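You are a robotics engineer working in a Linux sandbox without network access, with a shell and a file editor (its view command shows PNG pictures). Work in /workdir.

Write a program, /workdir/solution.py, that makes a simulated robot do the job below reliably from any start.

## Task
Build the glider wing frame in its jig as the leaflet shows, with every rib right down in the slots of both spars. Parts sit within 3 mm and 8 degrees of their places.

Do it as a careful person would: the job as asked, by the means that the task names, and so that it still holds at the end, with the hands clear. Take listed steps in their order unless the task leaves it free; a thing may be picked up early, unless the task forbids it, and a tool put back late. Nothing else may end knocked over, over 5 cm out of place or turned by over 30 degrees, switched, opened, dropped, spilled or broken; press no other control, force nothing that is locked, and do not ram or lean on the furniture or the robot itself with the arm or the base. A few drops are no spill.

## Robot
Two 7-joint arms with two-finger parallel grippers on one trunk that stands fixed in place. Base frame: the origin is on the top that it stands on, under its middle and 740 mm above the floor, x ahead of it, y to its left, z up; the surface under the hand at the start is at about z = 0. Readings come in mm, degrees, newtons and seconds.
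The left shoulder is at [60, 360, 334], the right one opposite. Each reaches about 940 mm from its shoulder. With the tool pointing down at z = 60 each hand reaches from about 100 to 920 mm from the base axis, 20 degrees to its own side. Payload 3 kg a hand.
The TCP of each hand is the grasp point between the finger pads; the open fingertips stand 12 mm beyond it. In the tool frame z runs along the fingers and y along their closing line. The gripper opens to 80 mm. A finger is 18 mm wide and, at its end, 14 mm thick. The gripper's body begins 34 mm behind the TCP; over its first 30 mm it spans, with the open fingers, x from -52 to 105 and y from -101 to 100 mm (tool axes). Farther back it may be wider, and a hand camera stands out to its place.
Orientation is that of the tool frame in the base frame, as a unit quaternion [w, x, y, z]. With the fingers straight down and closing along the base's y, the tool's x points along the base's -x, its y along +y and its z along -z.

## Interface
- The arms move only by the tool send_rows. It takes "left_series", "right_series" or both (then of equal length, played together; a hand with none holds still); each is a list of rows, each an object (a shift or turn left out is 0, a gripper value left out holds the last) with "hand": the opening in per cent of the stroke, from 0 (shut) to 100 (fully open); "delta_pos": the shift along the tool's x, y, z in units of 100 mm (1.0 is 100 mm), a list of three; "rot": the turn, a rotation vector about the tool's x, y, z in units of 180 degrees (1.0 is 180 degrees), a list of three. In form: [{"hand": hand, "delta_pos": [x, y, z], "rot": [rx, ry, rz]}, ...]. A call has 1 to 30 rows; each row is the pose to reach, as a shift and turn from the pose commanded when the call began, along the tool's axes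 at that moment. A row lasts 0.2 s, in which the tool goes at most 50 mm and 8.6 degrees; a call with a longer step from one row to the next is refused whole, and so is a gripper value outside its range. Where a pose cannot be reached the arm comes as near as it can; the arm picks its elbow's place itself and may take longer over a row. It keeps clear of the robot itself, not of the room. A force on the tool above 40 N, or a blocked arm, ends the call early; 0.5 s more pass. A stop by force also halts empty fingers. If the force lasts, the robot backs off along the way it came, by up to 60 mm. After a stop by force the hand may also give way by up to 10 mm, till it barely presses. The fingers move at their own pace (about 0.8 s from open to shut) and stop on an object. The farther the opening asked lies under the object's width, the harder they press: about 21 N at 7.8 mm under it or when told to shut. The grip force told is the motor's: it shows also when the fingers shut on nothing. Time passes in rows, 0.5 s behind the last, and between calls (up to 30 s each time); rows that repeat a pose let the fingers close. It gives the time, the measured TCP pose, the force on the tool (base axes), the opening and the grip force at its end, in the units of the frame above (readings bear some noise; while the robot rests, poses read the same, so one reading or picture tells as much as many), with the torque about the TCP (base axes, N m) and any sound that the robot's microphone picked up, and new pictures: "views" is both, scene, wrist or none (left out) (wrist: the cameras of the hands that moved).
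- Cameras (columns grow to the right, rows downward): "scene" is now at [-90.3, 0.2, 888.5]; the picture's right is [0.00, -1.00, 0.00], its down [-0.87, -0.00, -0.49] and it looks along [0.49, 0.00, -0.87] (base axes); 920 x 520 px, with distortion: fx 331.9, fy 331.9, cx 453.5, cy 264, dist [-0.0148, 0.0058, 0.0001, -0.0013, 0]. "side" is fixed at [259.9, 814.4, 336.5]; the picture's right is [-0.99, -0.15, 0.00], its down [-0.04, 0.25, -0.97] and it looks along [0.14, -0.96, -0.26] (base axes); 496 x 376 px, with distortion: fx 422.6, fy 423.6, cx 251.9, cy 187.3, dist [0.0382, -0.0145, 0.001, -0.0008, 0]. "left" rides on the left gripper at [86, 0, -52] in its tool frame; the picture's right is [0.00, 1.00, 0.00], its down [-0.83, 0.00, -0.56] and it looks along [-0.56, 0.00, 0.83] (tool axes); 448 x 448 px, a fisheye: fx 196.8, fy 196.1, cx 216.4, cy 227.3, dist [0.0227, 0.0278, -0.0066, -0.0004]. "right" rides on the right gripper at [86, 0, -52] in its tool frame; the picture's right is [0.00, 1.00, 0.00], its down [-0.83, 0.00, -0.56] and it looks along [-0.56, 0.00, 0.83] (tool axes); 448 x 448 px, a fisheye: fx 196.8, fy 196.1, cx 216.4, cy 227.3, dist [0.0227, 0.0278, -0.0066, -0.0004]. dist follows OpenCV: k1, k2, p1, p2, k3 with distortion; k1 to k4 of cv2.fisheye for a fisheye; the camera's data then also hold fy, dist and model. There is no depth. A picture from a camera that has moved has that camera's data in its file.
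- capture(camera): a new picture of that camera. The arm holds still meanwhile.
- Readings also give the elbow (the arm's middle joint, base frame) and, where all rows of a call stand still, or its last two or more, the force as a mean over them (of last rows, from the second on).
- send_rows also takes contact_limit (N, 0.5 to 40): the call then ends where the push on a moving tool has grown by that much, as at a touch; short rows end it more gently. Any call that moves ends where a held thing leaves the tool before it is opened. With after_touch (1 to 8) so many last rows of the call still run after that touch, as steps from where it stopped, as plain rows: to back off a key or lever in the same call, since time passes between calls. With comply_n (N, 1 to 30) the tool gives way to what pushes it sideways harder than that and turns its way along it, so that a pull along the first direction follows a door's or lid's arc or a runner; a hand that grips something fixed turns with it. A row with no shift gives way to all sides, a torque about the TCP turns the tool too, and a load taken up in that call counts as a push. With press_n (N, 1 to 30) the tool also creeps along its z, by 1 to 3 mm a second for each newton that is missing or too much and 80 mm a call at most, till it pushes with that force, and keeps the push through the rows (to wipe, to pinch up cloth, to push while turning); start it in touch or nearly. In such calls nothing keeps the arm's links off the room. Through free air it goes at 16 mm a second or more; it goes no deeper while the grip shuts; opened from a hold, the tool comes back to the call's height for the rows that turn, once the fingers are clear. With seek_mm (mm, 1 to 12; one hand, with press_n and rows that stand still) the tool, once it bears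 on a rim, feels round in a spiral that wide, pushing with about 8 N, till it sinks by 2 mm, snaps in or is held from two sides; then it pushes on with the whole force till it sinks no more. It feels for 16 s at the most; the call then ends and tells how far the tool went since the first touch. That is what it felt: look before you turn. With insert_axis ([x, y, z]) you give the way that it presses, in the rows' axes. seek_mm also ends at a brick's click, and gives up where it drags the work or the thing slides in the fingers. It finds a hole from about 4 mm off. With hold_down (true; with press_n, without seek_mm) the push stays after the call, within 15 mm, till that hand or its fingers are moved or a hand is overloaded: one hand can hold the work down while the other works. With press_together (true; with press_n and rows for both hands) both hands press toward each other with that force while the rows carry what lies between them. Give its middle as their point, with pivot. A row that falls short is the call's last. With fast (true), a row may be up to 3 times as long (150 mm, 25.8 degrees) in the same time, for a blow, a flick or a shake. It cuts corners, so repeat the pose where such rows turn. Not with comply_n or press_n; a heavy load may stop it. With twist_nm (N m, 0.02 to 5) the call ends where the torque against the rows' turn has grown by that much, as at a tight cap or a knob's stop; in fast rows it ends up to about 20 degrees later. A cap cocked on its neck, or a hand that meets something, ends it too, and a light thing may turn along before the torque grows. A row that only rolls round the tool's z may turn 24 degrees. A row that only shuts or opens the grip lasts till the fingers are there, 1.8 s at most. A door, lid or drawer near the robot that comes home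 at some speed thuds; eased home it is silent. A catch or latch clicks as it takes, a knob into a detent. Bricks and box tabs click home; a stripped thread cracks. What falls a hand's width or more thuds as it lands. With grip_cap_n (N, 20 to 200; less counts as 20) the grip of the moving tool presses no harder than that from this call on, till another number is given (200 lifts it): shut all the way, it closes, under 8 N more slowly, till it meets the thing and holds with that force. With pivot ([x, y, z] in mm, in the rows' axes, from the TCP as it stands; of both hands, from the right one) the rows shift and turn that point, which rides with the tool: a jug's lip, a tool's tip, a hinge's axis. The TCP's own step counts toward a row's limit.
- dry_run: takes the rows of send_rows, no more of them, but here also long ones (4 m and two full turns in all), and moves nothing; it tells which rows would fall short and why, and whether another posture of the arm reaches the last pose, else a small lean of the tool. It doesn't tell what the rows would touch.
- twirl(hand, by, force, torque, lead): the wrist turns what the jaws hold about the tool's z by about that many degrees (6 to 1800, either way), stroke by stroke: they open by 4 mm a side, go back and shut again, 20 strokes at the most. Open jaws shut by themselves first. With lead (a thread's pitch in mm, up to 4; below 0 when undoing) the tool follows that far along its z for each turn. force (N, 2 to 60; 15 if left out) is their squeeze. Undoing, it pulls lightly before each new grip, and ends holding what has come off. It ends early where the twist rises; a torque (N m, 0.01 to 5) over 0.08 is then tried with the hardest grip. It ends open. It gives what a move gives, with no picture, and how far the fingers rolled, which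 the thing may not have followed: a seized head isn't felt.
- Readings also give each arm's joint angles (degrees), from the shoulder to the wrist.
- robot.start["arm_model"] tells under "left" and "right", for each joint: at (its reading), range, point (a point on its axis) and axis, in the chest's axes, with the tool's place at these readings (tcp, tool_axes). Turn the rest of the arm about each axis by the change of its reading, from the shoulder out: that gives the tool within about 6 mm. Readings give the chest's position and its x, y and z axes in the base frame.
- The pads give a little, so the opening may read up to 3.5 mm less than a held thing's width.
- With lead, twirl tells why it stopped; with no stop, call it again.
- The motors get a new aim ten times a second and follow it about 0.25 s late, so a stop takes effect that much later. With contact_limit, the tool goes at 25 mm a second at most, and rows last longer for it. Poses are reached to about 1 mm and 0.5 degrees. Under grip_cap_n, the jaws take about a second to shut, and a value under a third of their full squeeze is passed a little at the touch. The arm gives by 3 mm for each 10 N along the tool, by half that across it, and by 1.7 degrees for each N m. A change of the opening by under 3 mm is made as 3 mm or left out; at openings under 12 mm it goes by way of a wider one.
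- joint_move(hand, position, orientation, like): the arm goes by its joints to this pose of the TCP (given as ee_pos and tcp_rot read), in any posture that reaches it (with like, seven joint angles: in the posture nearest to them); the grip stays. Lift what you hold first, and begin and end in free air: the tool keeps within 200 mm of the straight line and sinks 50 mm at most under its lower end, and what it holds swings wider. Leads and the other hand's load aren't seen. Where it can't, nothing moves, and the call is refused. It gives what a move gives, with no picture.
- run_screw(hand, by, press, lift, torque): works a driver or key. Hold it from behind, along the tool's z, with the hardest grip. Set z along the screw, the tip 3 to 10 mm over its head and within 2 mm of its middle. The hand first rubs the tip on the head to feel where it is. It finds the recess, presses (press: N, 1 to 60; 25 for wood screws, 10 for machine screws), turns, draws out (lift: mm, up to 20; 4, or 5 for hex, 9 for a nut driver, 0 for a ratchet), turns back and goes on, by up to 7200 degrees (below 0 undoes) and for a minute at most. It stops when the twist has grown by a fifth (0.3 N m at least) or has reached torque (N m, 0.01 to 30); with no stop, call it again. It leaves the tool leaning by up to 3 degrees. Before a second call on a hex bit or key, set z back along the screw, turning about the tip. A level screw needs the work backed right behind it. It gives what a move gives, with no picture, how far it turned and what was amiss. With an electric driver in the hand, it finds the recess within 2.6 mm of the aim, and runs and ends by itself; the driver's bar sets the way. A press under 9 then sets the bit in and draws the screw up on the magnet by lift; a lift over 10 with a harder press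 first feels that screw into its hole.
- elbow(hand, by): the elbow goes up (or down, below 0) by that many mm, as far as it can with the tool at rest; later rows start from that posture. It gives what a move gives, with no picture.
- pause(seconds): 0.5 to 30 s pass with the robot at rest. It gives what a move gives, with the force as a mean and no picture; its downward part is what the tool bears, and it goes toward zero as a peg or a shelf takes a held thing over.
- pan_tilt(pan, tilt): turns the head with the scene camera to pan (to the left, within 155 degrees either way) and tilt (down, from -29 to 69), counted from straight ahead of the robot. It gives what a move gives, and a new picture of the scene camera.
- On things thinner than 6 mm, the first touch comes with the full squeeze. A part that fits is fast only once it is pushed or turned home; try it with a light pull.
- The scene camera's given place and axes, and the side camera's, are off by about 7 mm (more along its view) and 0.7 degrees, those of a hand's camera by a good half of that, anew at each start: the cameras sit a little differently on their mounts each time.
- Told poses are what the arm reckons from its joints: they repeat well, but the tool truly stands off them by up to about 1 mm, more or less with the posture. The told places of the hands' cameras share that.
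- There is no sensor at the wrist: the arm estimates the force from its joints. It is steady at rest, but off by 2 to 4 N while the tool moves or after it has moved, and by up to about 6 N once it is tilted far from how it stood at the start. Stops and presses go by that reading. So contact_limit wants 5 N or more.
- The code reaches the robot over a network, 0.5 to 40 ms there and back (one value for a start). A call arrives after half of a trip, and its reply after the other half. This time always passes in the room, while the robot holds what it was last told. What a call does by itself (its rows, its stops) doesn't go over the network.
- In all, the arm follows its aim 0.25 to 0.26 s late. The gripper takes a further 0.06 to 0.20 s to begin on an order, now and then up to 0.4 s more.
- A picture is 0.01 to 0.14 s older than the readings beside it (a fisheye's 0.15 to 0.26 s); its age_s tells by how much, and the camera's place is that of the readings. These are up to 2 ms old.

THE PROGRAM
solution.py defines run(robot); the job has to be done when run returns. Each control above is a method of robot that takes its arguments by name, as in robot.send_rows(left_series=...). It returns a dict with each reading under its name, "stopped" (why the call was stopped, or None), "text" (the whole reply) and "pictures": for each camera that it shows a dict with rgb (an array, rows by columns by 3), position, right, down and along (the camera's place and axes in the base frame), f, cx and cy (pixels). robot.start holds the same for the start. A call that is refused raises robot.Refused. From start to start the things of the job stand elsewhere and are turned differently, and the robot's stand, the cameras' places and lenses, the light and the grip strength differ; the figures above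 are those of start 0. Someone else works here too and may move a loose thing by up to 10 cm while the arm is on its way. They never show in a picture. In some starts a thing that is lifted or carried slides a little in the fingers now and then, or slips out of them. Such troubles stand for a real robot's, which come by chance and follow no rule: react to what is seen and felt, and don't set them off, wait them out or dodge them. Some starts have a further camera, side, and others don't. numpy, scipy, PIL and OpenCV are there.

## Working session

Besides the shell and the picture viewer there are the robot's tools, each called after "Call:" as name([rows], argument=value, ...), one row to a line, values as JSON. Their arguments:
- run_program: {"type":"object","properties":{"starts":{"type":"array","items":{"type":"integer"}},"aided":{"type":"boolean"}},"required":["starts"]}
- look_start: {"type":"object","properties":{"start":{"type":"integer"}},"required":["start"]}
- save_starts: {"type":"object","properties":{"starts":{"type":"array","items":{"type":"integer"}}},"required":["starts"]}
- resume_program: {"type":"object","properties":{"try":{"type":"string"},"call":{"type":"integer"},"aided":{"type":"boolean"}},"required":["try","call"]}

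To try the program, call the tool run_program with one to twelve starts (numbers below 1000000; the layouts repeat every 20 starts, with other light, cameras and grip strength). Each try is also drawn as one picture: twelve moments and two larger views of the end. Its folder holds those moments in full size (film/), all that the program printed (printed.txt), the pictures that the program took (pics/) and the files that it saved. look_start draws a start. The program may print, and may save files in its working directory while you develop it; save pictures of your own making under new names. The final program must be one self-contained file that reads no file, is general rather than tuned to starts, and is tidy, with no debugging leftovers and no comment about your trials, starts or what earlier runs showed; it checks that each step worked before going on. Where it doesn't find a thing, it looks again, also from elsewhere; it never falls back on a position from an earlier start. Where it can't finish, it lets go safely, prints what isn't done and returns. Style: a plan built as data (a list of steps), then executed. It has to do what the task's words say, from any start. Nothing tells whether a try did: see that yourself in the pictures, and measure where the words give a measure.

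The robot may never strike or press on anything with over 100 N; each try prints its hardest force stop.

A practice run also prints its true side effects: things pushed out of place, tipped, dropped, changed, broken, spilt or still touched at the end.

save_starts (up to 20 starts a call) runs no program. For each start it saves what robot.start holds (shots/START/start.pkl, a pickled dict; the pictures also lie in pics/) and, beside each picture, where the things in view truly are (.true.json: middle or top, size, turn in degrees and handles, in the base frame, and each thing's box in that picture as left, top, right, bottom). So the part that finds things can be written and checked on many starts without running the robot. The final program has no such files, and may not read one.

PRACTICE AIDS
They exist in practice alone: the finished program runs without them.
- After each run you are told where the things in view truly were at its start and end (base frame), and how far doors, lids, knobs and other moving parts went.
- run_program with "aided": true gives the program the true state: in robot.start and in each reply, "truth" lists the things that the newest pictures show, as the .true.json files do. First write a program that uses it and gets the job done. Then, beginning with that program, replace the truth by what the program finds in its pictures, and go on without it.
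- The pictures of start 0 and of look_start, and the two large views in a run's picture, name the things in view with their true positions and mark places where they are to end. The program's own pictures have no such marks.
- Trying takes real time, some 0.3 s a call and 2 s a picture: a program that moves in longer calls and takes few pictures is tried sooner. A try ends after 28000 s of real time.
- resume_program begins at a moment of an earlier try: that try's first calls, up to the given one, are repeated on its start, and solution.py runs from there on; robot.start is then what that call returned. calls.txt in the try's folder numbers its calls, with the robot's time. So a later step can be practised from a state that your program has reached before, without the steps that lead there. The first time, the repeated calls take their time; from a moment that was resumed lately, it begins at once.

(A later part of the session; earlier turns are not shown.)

```bash
cd /workdir; cat dev/log.py dev/o_drop.py dev/res.py dev/mk.py dev/dv.py dev/t31.py; ls runs | tail -20
```

```text
# ---- dev logging (not part of the final program)
import pickle, time, traceback
np.set_printoptions(suppress=True, precision=2, linewidth=220)
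_F = None; _ev = []; _T = [0.0]
def LOG(*a):
    print('%6.1f' % _T[0], *a, file=_F, flush=True)
def _p(pose): return '%s%s' % (pose.p.round(1), np.degrees(Rotation.from_matrix(pose.R).as_euler('xyz')).round(1))
class Spy:
    def __init__(s, robot):
        s.r, s.start, s.Refused, s.known, s.n, s.trace = robot, robot.start, robot.Refused, [], 0, None; s.see(robot.start)
    def see(s, r):
        from scipy.optimize import linear_sum_assignment as lsa
        T = [t for t in (r.get('truth') or []) if any(w in t['name'] for w in ('spar', 'rib', 'tube', 'saddle', 'leaflet', 'carton'))]
        pairs = {}
        if T and s.known:
            C = np.array([[np.linalg.norm(np.array(t['centre']) - k['centre']) + (1e5 if k['name'] != t['name'] else 0) + 20 * abs(max(k['size']) - max(t['size'])) for k in s.known] for t in T])
            pairs = {i: j for i, j in zip(*lsa(C)) if C[i, j] < 1e4}
        for i, t in enumerate(T):
            if i not in pairs: s.known.append(dict(t)); continue
            k = s.known[pairs[i]]; c = np.array(t['centre'])
            if np.linalg.norm(c - k['centre']) > 2.5 or abs(t['tilt'] - k['tilt']) > 5:
                near = min(np.linalg.norm(c - r[h + '_ee_pos']) for h in ('left', 'right')) if 'left_ee_pos' in r else 0
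                if near > 60 or t['tilt'] > 30: LOG('   !! moved', t['name'], k['centre'], k['yaw'], '->', t['centre'], t['yaw'], t['tilt'])
                k.update(t)
    def __getattr__(s, name):
        def f(**kw):
            r = getattr(s.r, name)(**kw); s.n += 1; _T[0] = r.get('t', _T[0]); s.see(r)
            extra = [l for l in r['text'].split('\n') if any(w in l for w in ('leant', 'short', 'sound', 'thud', 'heard', 'left the', 'slid', 'slip', 'click')) and 'truth' not in l]
            if extra or r['stopped']: LOG('   ## call', s.n, r['stopped'], extra)
            for h in ('left', 'right'):
                if h + '_series' in kw or kw.get('hand') == h: print(s.n, h, r['t'], r[h + '_ee_pos'], r[h + '_tcp_rot'], 'elbow', r[h + '_elbow'], r[h + '_joint angles'], r[h + '_force'], r[h + '_finger_gap'], file=_G)
            if getattr(s, 'trace', None) is not None: s.trace.append(r)
            return r
        return f
def _wrap(owner, name, after):
    old = owner[name] if isinstance(owner, dict) else getattr(owner, name)
    def new(*a, **k):
        out = old(*a, **k); after(out, *a, **k); return out
    owner.__setitem__(name, new) if isinstance(owner, dict) else setattr(owner, name, new)
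_views = []
def _keep(v):
    if not any(v is w for w in _views): _views.append(v)
    return [i for i, w in enumerate(_views) if w is v][0]
def _kname(shape): return next((k.name for k in KINDS if shape is k.shape), 'frame')
def _refined(out, shape, pose, views, others, freedom, *a):
    LOG('    refine', _kname(shape), 'v', [_keep(v) for v in views], _p(out[0]), 'step', pose.to(out[0]), 'share %.2f' % out[1])
    _ev.append((_kname(shape), [_keep(v) for v in views], (pose.p, pose.R), (out[0].p, out[0].R), [(_kname(s), p.p, p.R) for s, p in others if _kname(s) != 'frame']))
_wrap(globals(), 'refine', _refined)
_wrap(globals(), 'fit_lines', lambda out, lines, pose, views, *a: LOG('    lines v', [_keep(v) for v in views], _p(out[0]), 'step', pose.to(out[0]), 'share %.2f' % out[1]))
_wrap(Bench, 'plan_grasp', lambda g, *a, **k: LOG('    grasp', g and (_p(g.tool * Pose(R=turn(Y, 180))), g.opening)))
_wrap(Bench, 'take', lambda o, b, arm, kind, g, **k: LOG('  took', kind.name, 'gap', arm.gap, 'slip', g.held.to(arm.held), 'call', b.robot.n))
_wrap(Bench, 'check', lambda o, b, arm, kind, seat: LOG('  check', kind.name, 'off %.1f' % o))
_wrap(Bench, 'level', lambda o, b, arm, seat: LOG('  level', _p(arm.held.inv() * Pose(R=turn(Y, 180)))))
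def _G_(g): return '%s open %.0f w %.1f held %s' % (_p(g.tool * Pose(R=turn(Y, 180))), g.opening, g.width, _p(g.held.inv() * Pose(R=turn(Y, 180))))
def _true(b, kind, pose):
    T = [t for t in b.robot.known if kind.name.split()[-1] in t['name']]
    t = T and min(T, key=lambda t: np.linalg.norm(np.array(t['centre']) - pose(kind.middle)))
    return t and (t['centre'], t['yaw'], t['tilt'])
_wrap(globals(), 'make_out', lambda o, kind, views, *a: LOG('    make_out v', [_keep(v) for v in views], [(round(float(s), 2), p(kind.middle).round().tolist(), round(np.degrees(np.arccos(p.R[2, 2].clip(-1, 1))))) for p, s in o]))
_mo = []; _B = []
_wrap(globals(), 'make_out', lambda o, kind, views, guesses, *a: _mo.append(dict(kind=kind.name, views=[_keep(v) for v in views], guesses=[_pp(g) for g in guesses],
    state=_state(_B[-1], ''), truth=_true(_B[-1], kind, o[0][0]), found=_pp(o[0][0]))))
_wrap(Bench, 'locate', lambda p, b, kind, near, *a: LOG('  LOCATE', kind.name, 'near', near(kind.middle).round(), p and (p(kind.middle).round(1), _p(p), 'true', _true(b, kind, p)), 'call', b.robot.n))
_wrap(Bench, 'improvise', lambda c, b, kind, pose, *a: LOG('    improvise', pose(kind.middle).round(), c and (c[0].side, _G_(c[1]))))
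_wrap(Bench, 'hand_over', lambda a, b, g: LOG('  HANDED to', a.side, 'gap', a.gap, 'call', b.robot.n))
_wrap(Bench, 'put_aside', lambda o, b, arm, *a: LOG('  ASIDE', _p(arm.pose * arm.held), 'call', b.robot.n))
_wrap(Bench, 'drag', lambda o, b, kind, pose, *a: LOG('  DRAGGED to', b.loose[kind][0](kind.middle).round(), _p(b.tried[-1] * Pose(R=turn(Y, 180))), 'call', b.robot.n))
_wrap(Bench, 'line_up', lambda home, b, arm, *a: LOG('  home', _p(home * Pose(R=turn(Y, 180))), 'gap', arm.gap, 'call', b.robot.n))
_wrap(Bench, 'take_stock', lambda o, b, *a: [LOG('  stock', k.name, [(*p.p[:2].round().tolist(), round(p.yaw)) for p in b.loose[k][:4]]) for k in KINDS if b.missing(k)])
_wrap(Bench, 'find_leaflet', lambda o, b: LOG('  leaflet', _p(b.leaflet)))
_wrap(Arm, 'correct', lambda o, arm, sh: LOG('  bias', arm.bias, 'mount', _p(arm.mount)))
_press = Arm.press; _presses = []
def _press2(arm, home, goal, force):
    arm.robot.trace = tr = []; f0 = arm.push; rows = []; send = arm.send
    def spy(poses, *a, **k):
        r = send(poses, *a, **k); rows.append((arm.pose.p, poses[-1].p, r[arm.side + '_force'])); return r
    arm.send = spy
    try: h = _press(arm, home, goal, force)
    finally: arm.robot.trace = None; del arm.send
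    _presses.append((arm.side, arm.kind and arm.kind.name, home.p, np.array(rows)))
    P = [np.array(r[arm.side + '_ee_pos']) + arm.bias - home.p for r in tr]
    LOG('    press %.0f,%.0f -> %.1f |' % (home.p[0], home.p[1], h), ' '.join('%.1f/%.0f' % (p[2], r[arm.side + '_force'][2] - f0) for p, r in zip(P, tr)), '| xy', P[-2][:2] if len(P) > 1 else '')
    return h
Arm.press = _press2
_init = Trouble.__init__
def _tr(self, text): LOG('TROUBLE', text); _init(self, text)
Trouble.__init__ = _tr
_states = {}
_pp = lambda p: p and (p.p.tolist(), p.R.tolist())
def _state(b, name):
    seats = [a.get('seat') for _, _, a in PLAN]
    return dict(name=name, jig=_pp(b.jig), leaflet=_pp(b.leaflet), head_error=_pp(b.head_error), loose=[[_pp(p) for p in b.loose[k]] for k in KINDS],
        seated=[[i for i, s in enumerate(seats) if s is seat][0] for _, seat in b.seated], astray=b.astray, origin=_pp(b.origin), tried=[_pp(p) for p in b.tried], last=b.last_arm.side,
        arms=[dict(bias=a.bias.tolist(), mount=_pp(a.mount), aim=_pp(a.aim)) for a in (b.left, b.right)])
def _restore(S):
    global PLAN
    full = PLAN
    def init(b, robot):
        up = lambda t: t and Pose(*t)
        b.robot, b.jig, b.leaflet, b.head_error = robot, up(S['jig']), up(S['leaflet']), up(S['head_error'])
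        b.loose = {k: [up(p) for p in l] for k, l in zip(KINDS, S['loose'])}
        b.seated = [(full[i][2]['kind'], full[i][2]['seat']) for i in S['seated']]
        b.astray, b.origin, b.tried = S.get('astray', False), up(S.get('origin')) or Pose(), [up(p) for p in S.get('tried', [])]
        for side, d in zip(('left', 'right'), S['arms']):
            a = Arm.__new__(Arm); a.robot, a.side, a.sign = robot, side, 1 if side == 'left' else -1; a.shoulder = np.array([60, 360 * a.sign, 334])
            a.bias, a.mount, a.aim, a.kind, a.held, a.dropped = np.array(d['bias']), up(d['mount']), up(d['aim']), None, None, None
            a.read(robot.start); setattr(b, side, a)
        b.last_arm = getattr(b, S['last'])
    Bench.__init__ = init
    first = [n for n, _, _ in full].index(S['name'])
    PLAN = [(n, s if first <= i < first + S.get('steps', 99) else (lambda b, **k: None), a) for i, (n, s, a) in enumerate(full)]
def _named(name, skill):
    def f(b, **k):
        b.step = name; _B.append(b); LOG('STEP', name, 'call', b.robot.n, 'cpu %.0f' % time.process_time()); _states[b.robot.n] = _state(b, name)
        return getattr(b, skill.__name__)(**k)
    return f
PLAN = [(n, _named(n, s), a) for n, s, a in PLAN]
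_run = run
def run(robot):
    global _F, _G
    _F, _G = open('log.txt', 'w'), open('trace.txt', 'w', buffering=1)
    try: _run(Spy(robot))
    except Exception: LOG(traceback.format_exc()); raise
    finally:
        LOG('END cpu %.0f' % time.process_time())
        pickle.dump(dict(mo=_mo, presses=_presses, states=_states, ev=_ev, views=[dict(rgb=v.rgb, p=v.pose.p, R=v.pose.R, focal=v.focal, centre=v.centre, dist=v.dist, fisheye=v.fisheye,
            tool=(v.covers[0][1].p, v.covers[0][1].R, 2 * (-v.covers[0][0].prisms[0].high[1] + 0.3)) if v.covers else None) for v in _views]), open('dev.pkl', 'wb'))

import random
_P, _ROLL = 0.7, 0.5
_send = Arm.send; _count = [None]; _done = set(); _rnd = [None]
def _send2(arm, poses, opening=None, **k):
    if arm.kind and _count[0] is not None:
        if len(poses) >= _count[0] and 'contact_limit' not in k:
            n, _count[0] = _count[0], None
            kind, arm.kind = arm.kind, None
            way = [arm.aim] + (poses + poses[-1:] * 3)[:min(n + 2, 30)]
            if _rnd[0].random() < _ROLL and way[n].p[2] > 60:
                roll = _rnd[0].choice([-1, 1]) * 5
                if arm.room_ok(way[-1] * Pose(R=turn(X, 3 * roll))): way = [p * Pose(R=turn(X, roll * np.clip(i - n + 3, 0, min(i, 3)))) for i, p in enumerate(way)]
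                way = [way[0]] + path(way[0], way[1:], 49, 8.5)
                n = len(way) - 3
            rows = [{'delta_pos': (s[:3] / 100).tolist(), 'rot': (s[3:] / 180).tolist(), **({'hand': min(100, (arm.gap + 8) / .8)} if i >= n - 1 else {})} for i, s in enumerate(map(arm.aim.to, way[1:31]))]
            arm.read(arm.robot.send_rows(**{arm.side + '_series': rows}, **k)); arm.aim = arm.pose
            arm.dropped = (kind, way[max(n - 1, 0)] * arm.held)
            raise Trouble('dropped on purpose')
        _count[0] = max(1, _count[0] - len(poses))
    return _send(arm, poses, opening, **k)
Arm.send = _send2
_take = Bench.take
def _take2(b, arm, kind, grasp):
    Arm.room_ok = lambda a, tool: b.room(a, tool, HAND_POINTS, b.bodies()) > 10
    if b.step not in _done and not b.astray_before:
        _done.add(b.step); _rnd[0] = random.Random(repr(b.jig.p) + b.step)
        if _rnd[0].random() < _P: _count[0] = _rnd[0].choice([4, 5, 6, 7, 8, 9, 10, 11, 12, 13, 14, 15, 16, 18])
    _take(b, arm, kind, grasp)
Bench.take = _take2
_pick = Bench.pick
def _pick2(b, kind, seat):
    b.astray_before = b.astray; return _pick(b, kind, seat)
Bench.pick = _pick2
_line = Bench.line_up
def _line2(b, *a):
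    out = _line(b, *a); _count[0] = None; return out
Bench.line_up = _line2
_level = Bench.level
def _level2(b, *a):
    out = _level(b, *a); _count[0] = None; return out
Bench.level = _level2
# python dev/res.py RUN CALL [STEPS]: dev build that resumes at the step begun at this call
import sys,glob,pickle,subprocess
subprocess.run(['python','/workdir/dev/mk.py','log.py'])
S=pickle.load(open(glob.glob(f'/workdir/runs/{sys.argv[1]}*/dev.pkl')[0],'rb'))['states'][int(sys.argv[2])]
if len(sys.argv)>3: S['steps']=int(sys.argv[3])
open('/workdir/solution.py','a').write('\n_restore(%r)\n'%S+''.join(open('/workdir/dev/'+f).read() for f in sys.argv[4:])); print(S['name'])
import glob,sys
def src(upto='z'):
    return ''.join(open(f).read() for f in sorted(glob.glob('/workdir/src/?_*.py')) if f.split('/')[-1][0]<=upto)
if __name__=='__main__':
    s=src()
    if len(sys.argv)>1: s+='\n\n'+''.join(open('/workdir/dev/'+f).read() for f in sys.argv[1:])
    open('/workdir/solution.py','w').write(s.rstrip('\n')+'\n'); print(len(s.split('\n')),'lines')
import sys,glob,pickle; sys.path.insert(0,'/workdir/dev')
import mk
from viz import save
exec(mk.src('f'))
np.set_printoptions(suppress=True,precision=2,linewidth=200)
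KN={k.name:k for k in KINDS}
def loadrun(run):
    D=pickle.load(open(sorted(glob.glob(f'/workdir/runs/{run}*/dev.pkl'),key=len)[0],'rb')); V=[]
    for d in D['views']:
        v=View(dict(position=d['p'],right=d['R'][:,0],down=d['R'][:,1],along=d['R'][:,2],f=d['focal'][0],fy=d['focal'][1],cx=d['centre'][0],cy=d['centre'][1],dist=d['dist'],model='fisheye' if d['fisheye'] else '',rgb=d['rgb']))
        if d['tool']: v.tool=Pose(*d['tool'][:2]); v.gap=d['tool'][2]; v.covers=[(hand_cover(v.gap),v.tool)]
        V.append(v)
    EV=[(n,vs,Pose(*a),Pose(*b),[(KN[k].shape,Pose(p,R)) for k,p,R in o]) for n,vs,a,b,o in D['ev']]
    return V,EV
def draw(v,items=(),k=2,gain=1.0,others=[],im=None,crop=None):
    im=np.clip(cv2.resize(v.rgb if im is None else im,None,fx=k,fy=k,interpolation=cv2.INTER_CUBIC)*gain,0,255).astype(np.uint8)
    for (shape,pose),col in zip(items,[(255,0,0),(0,255,0),(0,255,255),(255,0,255)]*9):
        px,_,_,rim,_=seen_edges(shape,pose,v,others)
        for p in px: cv2.circle(im,tuple(((p+.5)*k-.5).round().astype(int).tolist()),0 if k<3 else 1,col,-1)
    if crop: im=im[crop[0]*k:crop[1]*k,crop[2]*k:crop[3]*k]
    return np.ascontiguousarray(im[::-1,::-1]) if v.fisheye else im
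def like(v,paint,masks=[]): return np.repeat((255*v.likeness(paint)*(.25+.75*v.uncovered(masks))+40*(1-v.uncovered(masks)))[...,None],3,2).astype(np.uint8)
def P(pose): return '%s%s' % (pose.p.round(1), np.degrees(Rotation.from_matrix(pose.R).as_euler('xyz')).round(1))
# locator regression: python t31.py KINDWORD [part/of]
from t26 import bench
from t23 import *
import time,os,re
def cases(word):
    for i,r in enumerate(data()):
        if word in r['kind'].name:
            for j,vs in enumerate((r['V'][:2],r['V'][2:])):
                if len(vs)>1: yield '048#%d.%d'%(i,j),r['kind'],vs,[r['kind'].upright(r['near'])],r['state'],(r['truth']['centre'],r['truth']['yaw'],r['truth']['tilt'])
    for d in sorted(glob.glob('/workdir/runs/0*/dev.pkl')):
        run=d.split('/')[-2]
        if run[:3]<'049' or run[:3]=='050': continue
        M=[(i,m) for i,m in enumerate(pickle.load(open(d,'rb')).get('mo',[])) if word in m['kind'] and len(m['views'])==2]
        if M: V,_=loadrun(run)
        for i,m in M[:14]:
            yield '%s#%d'%(run,i),KN[m['kind']],[V[j] for j in m['views']],[Pose(*m['guesses'][0])],m['state'],m['truth']
if __name__=='__main__':
    part,of=map(int,(sys.argv[2] if len(sys.argv)>2 else '0/1').split('/')); sel=sys.argv[3:]; ims=[]
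    for n,(name,k,vs,g,S,t) in enumerate(cases(sys.argv[1])):
        if n%of!=part or (sel and name not in sel): continue
        b=bench(S); t0=time.time()
        others=b.bodies(without=b.loose[k][0]) if not name.startswith('048') else b.bodies()
        masks=[(JIG_RIM,b.jig),(LEAFLET_SHAPE,b.leaflet)]+[(s,p) for s,p in others if s is k.shape]
        fits=make_out(k,vs,g,masks,others); p,s=fits[0]; c=p((0,0,20) if k is SADDLE else k.middle)
        other=[f[1] for f in fits if np.linalg.norm(f[0](k.middle)-p(k.middle))>5 or abs(f[0].R[:,2]@p.R[:,2])<0.95]
        print(name,k.name,'%.2f (%.2f) at %s err %s tilt %.0f/%d yaw %.0f/%.0f'%(s,max(other+[0]),c.round(),(c-t[0]).round(1),np.degrees(np.arccos(p.R[2,2].clip(-1,1))),t[2],p.yaw,t[1]),'%.0fs'%(time.time()-t0),flush=True)
        ims.append([draw(v,[(k.shape,p)],1,1.3) for v in vs])
    if sel: save([sum(ims[i:i+2],[]) for i in range(0,len(ims),2)])
048_start16
048_start2
048_start5
048_start7
048_start9
049_start0
049_start2
050_start2
051_start22
051_start24
051_start26
051_start28
051_start29
051_start30
051_start31
051_start32
051_start34
051_start35
051_start36
051_start8
```

```bash
cd /workdir; for s in 24 28 35; do echo "=== $s"; grep -vE "refine|press |lines|home|grasp|bias|leaflet|level|took|check" runs/051_start$s/log.txt | cut -c1-260 | tail -n +9; done
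```

```text
=== 24
  56.7   stock orange rib [(326.0, 240.0, 3), (341.0, -396.0, 2), (230.0, -378.0, -15)]
  56.7   stock white rib [(323.0, 201.0, -3), (824.0, 288.0, 18), (287.0, -306.0, -4), (-23.0, 278.0, -14)]
  56.7   stock blue rib [(329.0, 285.0, 3), (335.0, -351.0, -2)]
  56.7   stock carbon tube [(446.0, -51.0, -90), (749.0, -453.0, -86), (50.0, 27.0, -6), (482.0, -54.0, -88)]
  56.7   stock servo saddle [(659.0, -315.0, -82), (854.0, -369.0, 60), (506.0, 72.0, -87), (794.0, -366.0, 30)]
  56.7 STEP rear spar into the jig call 33 cpu 12
 104.5 STEP main spar into the jig call 61 cpu 17
 151.4 STEP right orange rib into both spars call 90 cpu 24
 214.7    !! moved main spar [256.0, -55.0, 19.0] -90.0 -> [255.0, -55.0, 19.0] -90.0 0
 246.1 STEP left orange rib into both spars call 159 cpu 32
 285.4    !! moved rear spar [317.0, -56.0, 16.0] -90.0 -> [317.0, -55.0, 16.0] -90.0 6
 288.2    !! moved rear spar [317.0, -55.0, 16.0] -90.0 -> [317.0, -55.0, 16.0] -90.0 0
 311.8    !! moved main spar [255.0, -55.0, 19.0] -90.0 -> [256.0, -55.0, 19.0] -90.0 6
 341.8 STEP right white rib into both spars call 228 cpu 39
 377.8     make_out v [25, 26] [(0.36, [740.0, 182.0, 9.0], 66), (0.32, [742.0, 223.0, 14.0], 67), (0.26, [755.0, 212.0, 17.0], 156), (0.22, [753.0, 149.0, 8.0], 111), (0.2, [753.0, 191.0, 8.0], 111), (0.14, [756.0, 227.0, 14.0], 110)]
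 395.6     make_out v [27, 28] [(0.3, [760.0, 62.0, 13.0], 62), (0.23, [751.0, 66.0, 7.0], 109), (0.22, [743.0, 48.0, 8.0], 69), (0.21, [754.0, 64.0, 12.0], 61), (0.21, [740.0, 48.0, 10.0], 67), (0.19, [749.0, 88.0, 9.0], 69)]
 412.5     make_out v [27, 28, 29, 30] [(0.29, [761.0, 62.0, 13.0], 63), (0.25, [762.0, 68.0, 10.0], 120), (0.24, [751.0, 67.0, 8.0], 110), (0.22, [754.0, 63.0, 12.0], 60), (0.2, [749.0, 97.0, 12.0], 68), (0.16, [755.0, 68.0, 7.0], 114)]
 436.6     make_out v [31, 32] [(0.21, [755.0, 24.0, 12.0], 70), (0.19, [741.0, 58.0, 8.0], 69), (0.19, [760.0, 46.0, 8.0], 114), (0.17, [755.0, 38.0, 11.0], 66), (0.17, [746.0, 47.0, 7.0], 113), (0.15, [754.0, 41.0, 10.0], 112)]
 436.6   LOCATE white rib near [858. 299.  22.] None call 261
 513.7    !! moved wing rib [295.0, -25.0, 24.0] -90.0 -> [295.0, -25.0, 27.0] -90.0 2
 544.3 STEP left white rib into both spars call 332 cpu 100
 588.4    !! moved rear spar [317.0, -55.0, 16.0] -90.0 -> [317.0, -55.0, 16.0] -90.0 6
 590.2    !! moved rear spar [317.0, -55.0, 16.0] -90.0 -> [317.0, -55.0, 16.0] -90.0 0
 643.8 STEP right blue rib into both spars call 403 cpu 110
 709.6    !! moved wing rib [291.0, 36.0, 23.0] -90.0 -> [292.0, 35.0, 26.0] -90.0 2
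 710.9    !! moved main spar [256.0, -55.0, 19.0] -90.0 -> [256.0, -55.0, 23.0] -90.0 11
 714.9    !! moved main spar [256.0, -55.0, 23.0] -90.0 -> [255.0, -55.0, 19.0] -90.0 4
 744.7 STEP left blue rib into both spars call 476 cpu 115
 835.7 STEP every rib right down call 544 cpu 120
1002.6 STEP carbon tube into the notches call 672 cpu 129
1049.7 STEP servo saddle astride the rear spar call 704 cpu 134
1060.1     improvise [ 676. -320.    8.] ('right', '[ 675.9 -325.9   20.1][  0.  -25.   79.3] open 56 w 40.0 held [-5.8  0.  20.9][  0. -25.   0.]')
1077.3    ## call 716 None ['the right forearm leant on something, up to 4 N']
1096.3   ASIDE [ 602.5 -353.1   44.1][-0.1 -0.2 45.3] call 732
1121.6     make_out v [51, 52] [(0.71, [601.0, -354.0, 8.0], 0), (0.28, [604.0, -352.0, 12.0], 4), (0.27, [522.0, -217.0, 32.0], 144), (0.26, [511.0, -222.0, 36.0], 144), (0.26, [514.0, -218.0, 33.0], 144), (0.24, [517.0, -220.0, 34.0], 144)]
1166.5     make_out v [51, 52, 53, 54] [(0.71, [601.0, -355.0, 8.0], 1), (0.66, [601.0, -354.0, 9.0], 3), (0.28, [601.0, -350.0, 11.0], 5), (0.27, [528.0, -223.0, 36.0], 144), (0.25, [519.0, -222.0, 35.0], 145), (0.23, [601.0, -352.0, 18.0], 16)]
1166.5   LOCATE servo saddle near [ 602. -353.   18.] (array([ 600.9, -354.5,    8.3]), '[ 601.  -354.5   -0.2][ 0.  -0.6 46. ]', 'true', ([601.0, -354.0, 20.0], 46.0, 0)) call 764
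1233.0 STEP hands clear call 795 cpu 182
1240.7 END cpu 182
=== 28
  53.2   stock orange rib [(332.0, 192.0, 2), (332.0, -444.0, -2), (434.0, -443.0, 21), (437.0, 192.0, -15)]
  53.2   stock white rib [(338.0, 150.0, -2), (332.0, -360.0, -2), (-23.0, -278.0, 13), (365.0, 258.0, 2)]
  53.2   stock blue rib [(335.0, 237.0, 2), (332.0, -399.0, -3)]
  53.2   stock carbon tube [(449.0, -102.0, 88), (854.0, 279.0, 66), (833.0, 291.0, 58)]
  53.2   stock servo saddle [(617.0, -369.0, -27), (854.0, -402.0, -7), (506.0, -0.0, 81), (506.0, -108.0, -81)]
  53.2 STEP rear spar into the jig call 32 cpu 11
 109.9 STEP main spar into the jig call 70 cpu 18
 156.4 STEP right orange rib into both spars call 97 cpu 25
 253.6 STEP left orange rib into both spars call 169 cpu 32
 353.3 STEP right white rib into both spars call 242 cpu 40
 448.8 STEP left white rib into both spars call 313 cpu 47
 535.9 STEP right blue rib into both spars call 379 cpu 54
 571.8    !! moved rear spar [317.0, -105.0, 17.0] -90.0 -> [317.0, -105.0, 16.0] -90.0 6
 574.8    !! moved rear spar [317.0, -105.0, 16.0] -90.0 -> [317.0, -105.0, 16.0] -90.0 0
 598.5    !! moved main spar [255.0, -106.0, 19.0] -90.0 -> [256.0, -106.0, 22.0] -90.0 6
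 598.5    !! moved wing rib [295.0, -135.0, 24.0] -90.0 -> [295.0, -136.0, 27.0] -90.0 2
 598.5    !! moved wing rib [291.0, -15.0, 23.0] -90.0 -> [291.0, -16.0, 28.0] -90.0 2
 598.5    !! moved wing rib [295.0, -75.0, 25.0] -90.0 -> [296.0, -76.0, 28.0] -90.0 2
 599.8    !! moved main spar [256.0, -106.0, 22.0] -90.0 -> [255.0, -105.0, 19.0] -90.0 4
 599.8    !! moved wing rib [291.0, -16.0, 28.0] -90.0 -> [291.0, -15.0, 24.0] -90.0 0
 599.8    !! moved wing rib [296.0, -76.0, 28.0] -90.0 -> [295.0, -75.0, 25.0] -90.0 0
 632.7 STEP left blue rib into both spars call 451 cpu 59
 690.4    !! moved main spar [255.0, -105.0, 19.0] -90.0 -> [256.0, -105.0, 22.0] -90.0 6
 690.4    !! moved wing rib [291.0, -196.0, 24.0] -90.0 -> [292.0, -195.0, 27.0] -90.0 2
 691.8    !! moved main spar [256.0, -105.0, 22.0] -90.0 -> [255.0, -105.0, 19.0] -90.0 4
 723.1 STEP every rib right down call 520 cpu 64
 893.6 STEP carbon tube into the notches call 655 cpu 64
 939.2 STEP servo saddle astride the rear spar call 686 cpu 69
 950.8     improvise [ 624. -373.    8.] ('right', '[ 620.1 -377.7   20.7][ -0.  -25.   49.2] open 62 w 52.0 held [ 0.  -6.1 21.7][  0. -25.  90.]')
 959.6    !! moved servo saddle [624.0, -374.0, 20.0] -41.0 -> [571.0, -367.0, 20.0] -41.0 0
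 962.1    ## call 697 stopped in row 7 (right hand): the force on the tool changed by as much as was asked; the commanded pose now lies on the row's line, as far along as the tool got []
 967.6 TROUBLE the fingers have missed the servo saddle
 976.3 STEP servo saddle astride the rear spar call 705 cpu 73
1000.6     make_out v [42, 43] [(0.73, [567.0, -371.0, 9.0], 1), (0.71, [567.0, -371.0, 9.0], 1), (0.49, [569.0, -370.0, 12.0], 0), (0.42, [575.0, -371.0, 9.0], 4), (0.38, [574.0, -364.0, 23.0], 96), (0.35, [579.0, -375.0, 22.0], 107)]
1037.4     make_out v [44, 45] [(0.71, [568.0, -369.0, 9.0], 1), (0.44, [562.0, -373.0, 16.0], 25), (0.43, [561.0, -377.0, 21.0], 98), (0.39, [558.0, -377.0, 25.0], 98), (0.38, [565.0, -370.0, 14.0], 9), (0.34, [561.0, -375.0, 24.0], 71)]
1037.4   LOCATE servo saddle near [ 624. -373.    8.] (array([ 567.7, -369.2,    8.8]), '[ 567.6 -369.1    0.3][  0.   -0.9 139. ]', 'true', ([568.0, -370.0, 20.0], -41.0, 0)) call 733
1037.4     improvise [ 568. -369.    9.] ('right', '[ 567.8 -369.3   18.3][ 0.9 -0.  49. ] open 62 w 52.0 held [ 0.  0. 18.][  0.  -0. -90.]')
1075.8   ASIDE [ 598.9 -405.5   45.6][  0.   -0.6 134.7] call 752
1091.2     make_out v [46, 47] [(0.69, [598.0, -406.0, 8.0], 2), (0.33, [596.0, -407.0, 14.0], 4), (0.27, [508.0, -273.0, 35.0], 144), (0.27, [511.0, -277.0, 39.0], 145), (0.24, [598.0, -408.0, 17.0], 20), (0.19, [514.0, -258.0, 61.0], 99)]
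1126.0     make_out v [46, 47, 48, 49] [(0.72, [598.0, -406.0, 8.0], 1), (0.62, [598.0, -406.0, 9.0], 2), (0.33, [595.0, -407.0, 12.0], 2), (0.29, [506.0, -270.0, 33.0], 145), (0.28, [603.0, -407.0, 16.0], 11), (0.27, [504.0, -286.0, 45.0], 145)]
1126.0   LOCATE servo saddle near [ 599. -406.   18.] (array([ 598.2, -406.4,    8. ]), '[ 598.2 -406.5   -0.5][  0.    0.6 134.5]', 'true', ([600.0, -407.0, 22.0], -46.0, 0)) call 775
1193.0 STEP hands clear call 806 cpu 148
1199.3 END cpu 148
=== 35
  56.4   stock orange rib [(332.0, 242.0, 2), (332.0, -394.0, -2), (473.0, -67.0, 86), (438.0, 242.0, -15)]
  56.4   stock white rib [(332.0, -307.0, -2), (335.0, 200.0, -2), (-23.0, -278.0, 15), (377.0, 305.0, 2)]
  56.4   stock blue rib [(332.0, 287.0, 2), (329.0, -349.0, -3)]
  56.4   stock carbon tube [(449.0, -55.0, -90), (743.0, -460.0, -87), (833.0, 347.0, 56)]
  56.4   stock servo saddle [(632.0, -325.0, -29), (854.0, -364.0, 60), (509.0, 50.0, 75), (509.0, -1.0, 80)]
  56.4 STEP rear spar into the jig call 34 cpu 11
 104.8 STEP main spar into the jig call 62 cpu 18
 153.5 STEP right orange rib into both spars call 91 cpu 25
 179.5    ## call 103 stopped in row 3 (left hand): the held thing left the tool; the commanded pose is now the measured one ['stopped in row 3 (left hand): the held thing left the tool; the commanded pose is now the measured one']
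 179.5 TROUBLE the orange rib has slipped out of the fingers
 183.3 STEP right orange rib into both spars call 105 cpu 32
 192.4     make_out v [20, 21] [(0.81, [374.0, 245.0, 24.0], 0), (0.53, [370.0, 237.0, 13.0], 119), (0.47, [377.0, 250.0, 16.0], 121), (0.46, [373.0, 249.0, 17.0], 56), (0.43, [327.0, 247.0, 23.0], 57), (0.43, [372.0, 242.0, 17.0], 56)]
 210.0     make_out v [20, 21, 22, 23] [(0.83, [373.0, 245.0, 24.0], 0), (0.53, [370.0, 237.0, 13.0], 119), (0.48, [373.0, 250.0, 17.0], 122), (0.44, [373.0, 248.0, 16.0], 56), (0.43, [372.0, 242.0, 16.0], 56), (0.41, [338.0, 246.0, 23.0], 59)]
 210.0   LOCATE orange rib near [376. 245.  24.] (array([373.3, 245.1,  23.6]), '[333.4 245.4   8.1][ 0.  -0.  -0.5]', 'true', ([375.0, 245.0, 24.0], -90.0, 0)) call 114
 252.4    !! moved rear spar [317.0, -56.0, 16.0] -90.0 -> [317.0, -56.0, 16.0] -90.0 6
 253.4    !! moved rear spar [317.0, -56.0, 16.0] -90.0 -> [317.0, -56.0, 16.0] -90.0 0
 279.6    !! moved main spar [256.0, -55.0, 19.0] -90.0 -> [255.0, -55.0, 19.0] -90.0 0
 309.8 STEP left orange rib into both spars call 179 cpu 65
 405.4 STEP right white rib into both spars call 249 cpu 72
 500.6 STEP left white rib into both spars call 319 cpu 79
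 540.7    !! moved rear spar [317.0, -56.0, 16.0] -90.0 -> [317.0, -55.0, 16.0] -90.0 6
 541.6    !! moved rear spar [317.0, -55.0, 16.0] -90.0 -> [317.0, -55.0, 16.0] -90.0 0
 565.9    !! moved main spar [255.0, -55.0, 19.0] -90.0 -> [256.0, -55.0, 19.0] -90.0 6
 593.3 STEP right blue rib into both spars call 388 cpu 85
 687.7 STEP left blue rib into both spars call 457 cpu 90
 777.1 STEP every rib right down call 525 cpu 95
 948.2 STEP carbon tube into the notches call 659 cpu 95
 994.8 STEP servo saddle astride the rear spar call 689 cpu 100
1014.7     improvise [ 640. -328.    7.] ('right', '[ 637.2 -333.5   20.5][  0.  -24.9  57. ] open 62 w 52.0 held [ 0.   6.1 21.7][  0. -25. -90.]')
1042.3   ASIDE [ 599.1 -356.4   44.7][  0.    0.4 134.5] call 715
1060.8     make_out v [46, 47] [(0.75, [599.0, -356.0, 8.0], 1), (0.38, [595.0, -358.0, 10.0], 3), (0.28, [451.0, -380.0, 44.0], 129), (0.27, [444.0, -366.0, 32.0], 126), (0.26, [522.0, -206.0, 44.0], 122), (0.18, [456.0, -368.0, 48.0], 126)]
1096.6     make_out v [46, 47, 48, 49] [(0.74, [599.0, -356.0, 8.0], 1), (0.38, [595.0, -358.0, 13.0], 6), (0.26, [601.0, -360.0, 18.0], 27), (0.25, [513.0, -201.0, 33.0], 126), (0.25, [442.0, -339.0, 28.0], 132), (0.23, [523.0, -209.0, 46.0], 123)]
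1096.6   LOCATE servo saddle near [ 599. -356.   18.] (array([ 598.9, -356.5,    7.9]), '[ 599.1 -356.6   -0.6][  0.    1.4 134.6]', 'true', ([598.0, -357.0, 21.0], 135.0, 0)) call 739
1161.8 STEP hands clear call 769 cpu 149
1166.7    ## call 771 stopped in row 10 (right hand): the arm was blocked (forearm on something outside); the commanded pose is now the measured one ['the right forearm leant on something, up to 20 N']
1166.7 TROUBLE the right hand did not arrive (stopped in row 10 (right hand): the arm was blocked (forearm on something outside); the commanded pose is now the measured one)
1168.6    ## call 772 None ['the right forearm leant on something, up to 11 N']
1171.6 STEP hands clear call 775 cpu 149
1171.6 END cpu 149
```

```bash
cd /workdir; awk '$1>=758' runs/051_start35/trace.txt | cut -c1-250; echo; awk '$1>=708 && $1<=720' runs/051_start24/trace.txt | cut -c1-250; cat runs/051_start24/printed.txt | tail -20; ls runs/051_start24
```

```text
758 right 1148.5 [317.4, -54.4, 54.1] [-0.113, 0.699, -0.697, -0.115] elbow [158.0, -228.0, 616.1] [50.0, 15.7, 7.0, 149.5, 93.0, 8.3, -125.5] [0.2, -1.3, 0.7] 11.8
759 right 1149.4 [317.1, -54.6, 50.7] [-0.112, 0.699, -0.697, -0.114] elbow [159.8, -225.2, 613.8] [50.0, 16.3, 7.0, 149.0, 94.4, 8.3, -127.0] [-0.1, -0.4, 0.4] 11.8
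760 right 1150.3 [317.2, -54.4, 48.2] [-0.113, 0.699, -0.697, -0.114] elbow [162.1, -223.2, 613.0] [50.0, 16.9, 7.0, 148.6, 95.4, 8.2, -128.2] [-0.4, -0.9, 0.9] 11.8
761 right 1151.3 [317.0, -54.3, 45.5] [-0.113, 0.699, -0.697, -0.114] elbow [164.0, -221.2, 611.1] [50.0, 17.5, 7.0, 148.1, 96.7, 8.2, -129.5] [0.0, -0.5, 0.6] 11.8
762 right 1152.2 [316.9, -54.3, 42.7] [-0.113, 0.699, -0.697, -0.114] elbow [165.9, -219.1, 609.0] [50.1, 18.1, 6.9, 147.7, 98.2, 8.2, -131.1] [-0.9, -2.1, 3.4] 11.8
763 right 1153.1 [317.5, -54.9, 42.5] [-0.114, 0.699, -0.697, -0.114] elbow [165.9, -219.1, 609.0] [50.0, 18.1, 6.8, 147.7, 98.5, 8.3, -131.5] [0.9, 1.0, 9.6] 11.8
764 right 1154.1 [317.3, -55.0, 42.4] [-0.115, 0.7, -0.696, -0.114] elbow [165.9, -219.1, 609.0] [50.0, 18.1, 6.8, 147.7, 98.8, 8.2, -131.9] [1.8, 1.0, 12.3] 11.8
765 right 1155.0 [317.3, -55.1, 42.5] [-0.113, 0.699, -0.697, -0.114] elbow [165.9, -219.1, 609.0] [50.0, 18.1, 6.9, 147.8, 98.0, 8.2, -130.9] [-0.5, -1.3, 2.0] 11.8
766 right 1156.5 [317.3, -55.1, 42.5] [-0.113, 0.699, -0.697, -0.114] elbow [165.9, -219.1, 609.0] [50.0, 18.1, 6.9, 147.8, 98.0, 8.2, -130.9] [-0.5, -1.4, 1.5] 18.9
767 right 1158.1 [316.6, -55.4, 92.5] [-0.112, 0.699, -0.697, -0.114] elbow [129.0, -262.0, 638.2] [50.5, 7.0, 6.2, 155.2, 75.8, 9.8, -107.9] [0.0, -0.7, 1.1] 18.9
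768 right 1160.9 [437.8, -6.9, 85.6] [-0.113, -0.377, 0.918, -0.048] elbow [172.1, -179.0, 582.2] [67.2, 26.9, -23.9, 122.6, 14.0, 47.8, -11.1] [-0.5, -0.2, -0.3] 18.9
769 right 1161.8 [437.7, -6.9, 85.6] [-0.112, -0.378, 0.918, -0.047] elbow [172.0, -179.9, 582.0] [67.2, 26.8, -23.9, 122.7, 13.9, 47.6, -11.3] [-0.5, -0.2, -0.3] 18.9
770 right 1164.0 [444.3, -0.8, 119.4] [-0.112, -0.378, 0.918, -0.047] elbow [167.0, -193.0, 593.1] [67.5, 23.7, -24.7, 121.1, 11.7, 52.0, -9.8] [-0.3, -0.1, -1.1] 18.9
771 right 1166.7 [513.1, -367.9, 246.5] [-0.015, -0.024, 1.0, -0.004] elbow [95.1, -413.1, 654.0] [47.6, -12.6, -48.2, 141.4, -13.0, 49.6, 6.1] [-0.2, 0.0, -0.2] 18.9
772 right 1168.6 [512.7, -368.0, 246.4] [-0.015, -0.025, 1.0, -0.006] elbow [94.7, -366.0, 659.0] [6.2, -8.6, -7.0, 141.8, -2.4, 48.5, -1.9] [-1.0, -0.7, -0.1] 18.9
773 right 1169.3 [518.2, -396.6, 260.0] [0.001, 0.001, 1.0, 0.001] elbow [88.1, -370.9, 659.1] [4.4, -9.7, -9.0, 141.0, -1.8, 48.5, -3.1] [-0.4, -0.7, 0.3] 18.9
774 right 1170.3 [517.9, -396.3, 259.6] [0.0, 0.001, 1.0, 0.0] elbow [88.0, -377.0, 659.1] [10.7, -9.9, -15.1, 141.1, -3.4, 48.5, -1.9] [0.0, -0.8, 0.2] 18.9

708 right 1058.4 [589.6, -390.7, 76.4] [-0.089, 0.653, 0.747, 0.08] elbow [268.1, -340.9, 585.0] [11.7, 25.5, -16.6, 126.6, 35.8, 37.1, 48.4] [0.6, -0.1, -0.2] 34.1
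709 right 1060.1 [589.7, -390.4, 75.1] [-0.09, 0.653, 0.747, 0.081] elbow [268.1, -340.9, 585.0] [11.6, 25.6, -16.5, 126.5, 35.9, 37.0, 48.3] [0.4, 0.4, 0.2] 34.1
710 right 1066.7 [432.2, -380.7, 119.7] [-0.063, 0.46, 0.884, 0.057] elbow [133.0, -369.0, 652.0] [14.7, -1.7, -19.2, 158.0, 17.4, 28.8, 34.9] [-0.4, -0.8, -1.3] 56.0
711 right 1068.4 [432.1, -365.2, 120.2] [-0.016, 0.128, 0.991, 0.016] elbow [128.0, -366.0, 653.0] [15.9, -2.7, -17.2, 160.2, 3.0, 24.1, 10.8] [0.9, -2.4, -0.7] 56.0
712 right 1070.2 [431.3, -349.0, 120.1] [0.059, -0.216, 0.973, 0.05] elbow [123.1, -365.1, 654.0] [23.4, -3.8, -20.7, 164.0, 21.8, 14.8, -43.2] [1.5, -1.2, -1.8] 56.0
713 right 1071.9 [432.1, -332.4, 119.8] [0.142, -0.53, 0.828, 0.118] elbow [129.0, -363.0, 653.1] [30.6, -2.9, -27.2, 160.6, 54.0, 23.0, -112.3] [1.0, 0.1, -0.8] 56.0
714 right 1073.8 [634.6, -325.9, 119.6] [0.165, -0.622, 0.752, 0.141] elbow [262.1, -302.0, 583.9] [26.9, 26.7, -29.0, 120.4, 56.4, 46.5, -122.3] [0.2, -0.1, -0.8] 56.0
715 right 1075.0 [676.5, -325.6, 66.1] [0.169, -0.623, 0.751, 0.137] elbow [308.9, -293.1, 535.2] [23.0, 38.6, -25.7, 109.8, 61.7, 46.9, -125.0] [-0.1, 0.1, -0.5] 56.0
716 right 1077.3 [675.7, -324.8, 19.8] [0.168, -0.623, 0.751, 0.137] elbow [328.0, -289.0, 507.0] [21.8, 44.5, -23.8, 107.4, 66.1, 45.2, -128.7] [0.1, 0.6, 0.1] 56.0
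717 right 1078.9 [675.5, -325.7, 20.2] [0.168, -0.623, 0.751, 0.137] elbow [328.0, -289.0, 507.0] [21.7, 44.4, -23.7, 107.4, 66.1, 45.1, -128.7] [0.2, 0.9, 0.1] 39.6
718 right 1080.0 [675.6, -326.0, 35.2] [0.168, -0.623, 0.751, 0.137] elbow [322.0, -289.9, 517.0] [22.2, 42.4, -24.4, 108.4, 64.6, 45.7, -127.6] [1.2, 1.5, -1.8] 39.6
719 right 1080.9 [675.3, -325.3, 65.7] [0.166, -0.623, 0.752, 0.14] elbow [309.0, -293.1, 533.9] [23.1, 38.7, -25.8, 109.8, 61.4, 47.3, -124.6] [-0.2, 0.6, -1.7] 39.6
720 right 1083.7 [597.3, -356.8, 56.0] [0.199, -0.376, 0.901, 0.086] elbow [271.9, -287.0, 571.9] [28.6, 29.8, -26.8, 129.2, 85.5, 28.4, -117.6] [1.3, 0.1, -0.8] 39.6
The wing frame is built.
calls.txt
dev.pkl
film
film.png
log.txt
pics
printed.txt
solution.py
trace.txt
```

```bash
cd /workdir; grep -n "leant" runs/0[45]*/log.txt | cut -c1-260; grep -n -B3 -A25 "STEP servo saddle" runs/051_start28/log.txt | grep -v refine | cut -c1-250 | head -60
```

```text
runs/043_start24/log.txt:81: 160.9    ## call 75 None ['the right forearm leant on something, up to 12 N']
runs/043_start24/log.txt:84: 163.9    ## call 76 None ['the right forearm leant on something, up to 12 N']
runs/043_start25/log.txt:259: 931.0    ## call 666 None ['the right forearm leant on something, up to 9 N']
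runs/043_start25/log.txt:269: 967.0    ## call 691 stopped in row 10 (right hand): the arm was blocked (forearm on something outside); the commanded pose is now the measured one ['the right forearm leant on something, up to 22 N']
runs/043_start25/log.txt:271: 967.9    ## call 692 stopped in row 1 (right hand): the arm was blocked (forearm on something outside); the commanded pose is now the measured one ['the right forearm leant on something, up to 38 N']
runs/043_start25/log.txt:273: 968.7    ## call 693 stopped in row 1 (right hand): the arm was blocked (forearm on something outside); the commanded pose is now the measured one ['the right forearm leant on something, up to 40 N']
runs/043_start25/log.txt:275: 969.7    ## call 694 stopped in row 1 (right hand): the arm was blocked (forearm on something outside); the commanded pose is now the measured one ['the right forearm leant on something, up to 43 N']
runs/043_start25/log.txt:278: 971.1    ## call 695 None ['the right forearm leant on something, up to 14 N']
runs/049_start0/log.txt:507:1654.5    ## call 951 stopped in row 5 (right hand): the arm was blocked (forearm on something outside); the commanded pose is now the measured one ['the right forearm leant on something, up to 47 N']
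runs/049_start0/log.txt:509:1657.0    ## call 952 None ['the right forearm leant on something, up to 25 N']
runs/051_start24/log.txt:303:1077.3    ## call 716 None ['the right forearm leant on something, up to 4 N']
runs/051_start35/log.txt:302:1166.7    ## call 771 stopped in row 10 (right hand): the arm was blocked (forearm on something outside); the commanded pose is now the measured one ['the right forearm leant on something, up to 20 N']
runs/051_start35/log.txt:304:1168.6    ## call 772 None ['the right forearm leant on something, up to 11 N']
243- 939.2   check carbon tube off -0.5
244: 939.2 STEP servo saddle astride the rear spar call 686 cpu 69
255- 950.8     grasp None
256- 950.8     grasp None
257- 950.8     improvise [ 624. -373.    8.] ('right', '[ 620.1 -377.7   20.7][ -0.  -25.   49.2] open 62 w 52.0 held [ 0.  -6.1 21.7][  0. -25.  90.]')
258- 959.6    !! moved servo saddle [624.0, -374.0, 20.0] -41.0 -> [571.0, -367.0, 20.0] -41.0 0
259- 962.1    ## call 697 stopped in row 7 (right hand): the force on the tool changed by as much as was asked; the commanded pose now lies on the row's line, as far along as the tool got []
260- 967.6 TROUBLE the fingers have missed the servo saddle
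261: 976.3 STEP servo saddle astride the rear spar call 705 cpu 73
268-1000.6     make_out v [42, 43] [(0.73, [567.0, -371.0, 9.0], 1), (0.71, [567.0, -371.0, 9.0], 1), (0.49, [569.0, -370.0, 12.0], 0), (0.42, [575.0, -371.0, 9.0], 4), (0.38, [574.0, -364.0, 23.0], 96), (0.35, [579.0, -375.0, 22.0], 107)]
275-1037.4     make_out v [44, 45] [(0.71, [568.0, -369.0, 9.0], 1), (0.44, [562.0, -373.0, 16.0], 25), (0.43, [561.0, -377.0, 21.0], 98), (0.39, [558.0, -377.0, 25.0], 98), (0.38, [565.0, -370.0, 14.0], 9), (0.34, [561.0, -375.0, 24.0], 71)]
276-1037.4   LOCATE servo saddle near [ 624. -373.    8.] (array([ 567.7, -369.2,    8.8]), '[ 567.6 -369.1    0.3][  0.   -0.9 139. ]', 'true', ([568.0, -370.0, 20.0], -41.0, 0)) call 733
277-1037.4     grasp None
278-1037.4     grasp None
279-1037.4     improvise [ 568. -369.    9.] ('right', '[ 567.8 -369.3   18.3][ 0.9 -0.  49. ] open 62 w 52.0 held [ 0.  0. 18.][  0.  -0. -90.]')
280-1063.0   took servo saddle gap 51.5 slip [ 0.55  0.    0.22  0.   -0.31 -0.  ] call 740
281-1063.0     grasp None
282-1063.0     grasp None
283-1063.0     grasp None
284-1063.0     grasp ('[ 598.9 -405.6   34. ][ -0.   10.  -45.2]', 34)
285-1072.9     press 599,-406 -> 0.2 | 10.7/1 8.3/1 5.1/1 2.5/0 0.4/4 0.3/8 0.2/10 0.4/2 | xy [-0.01  0.16]
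286-1075.8   ASIDE [ 598.9 -405.5   45.6][  0.   -0.6 134.7] call 752
```

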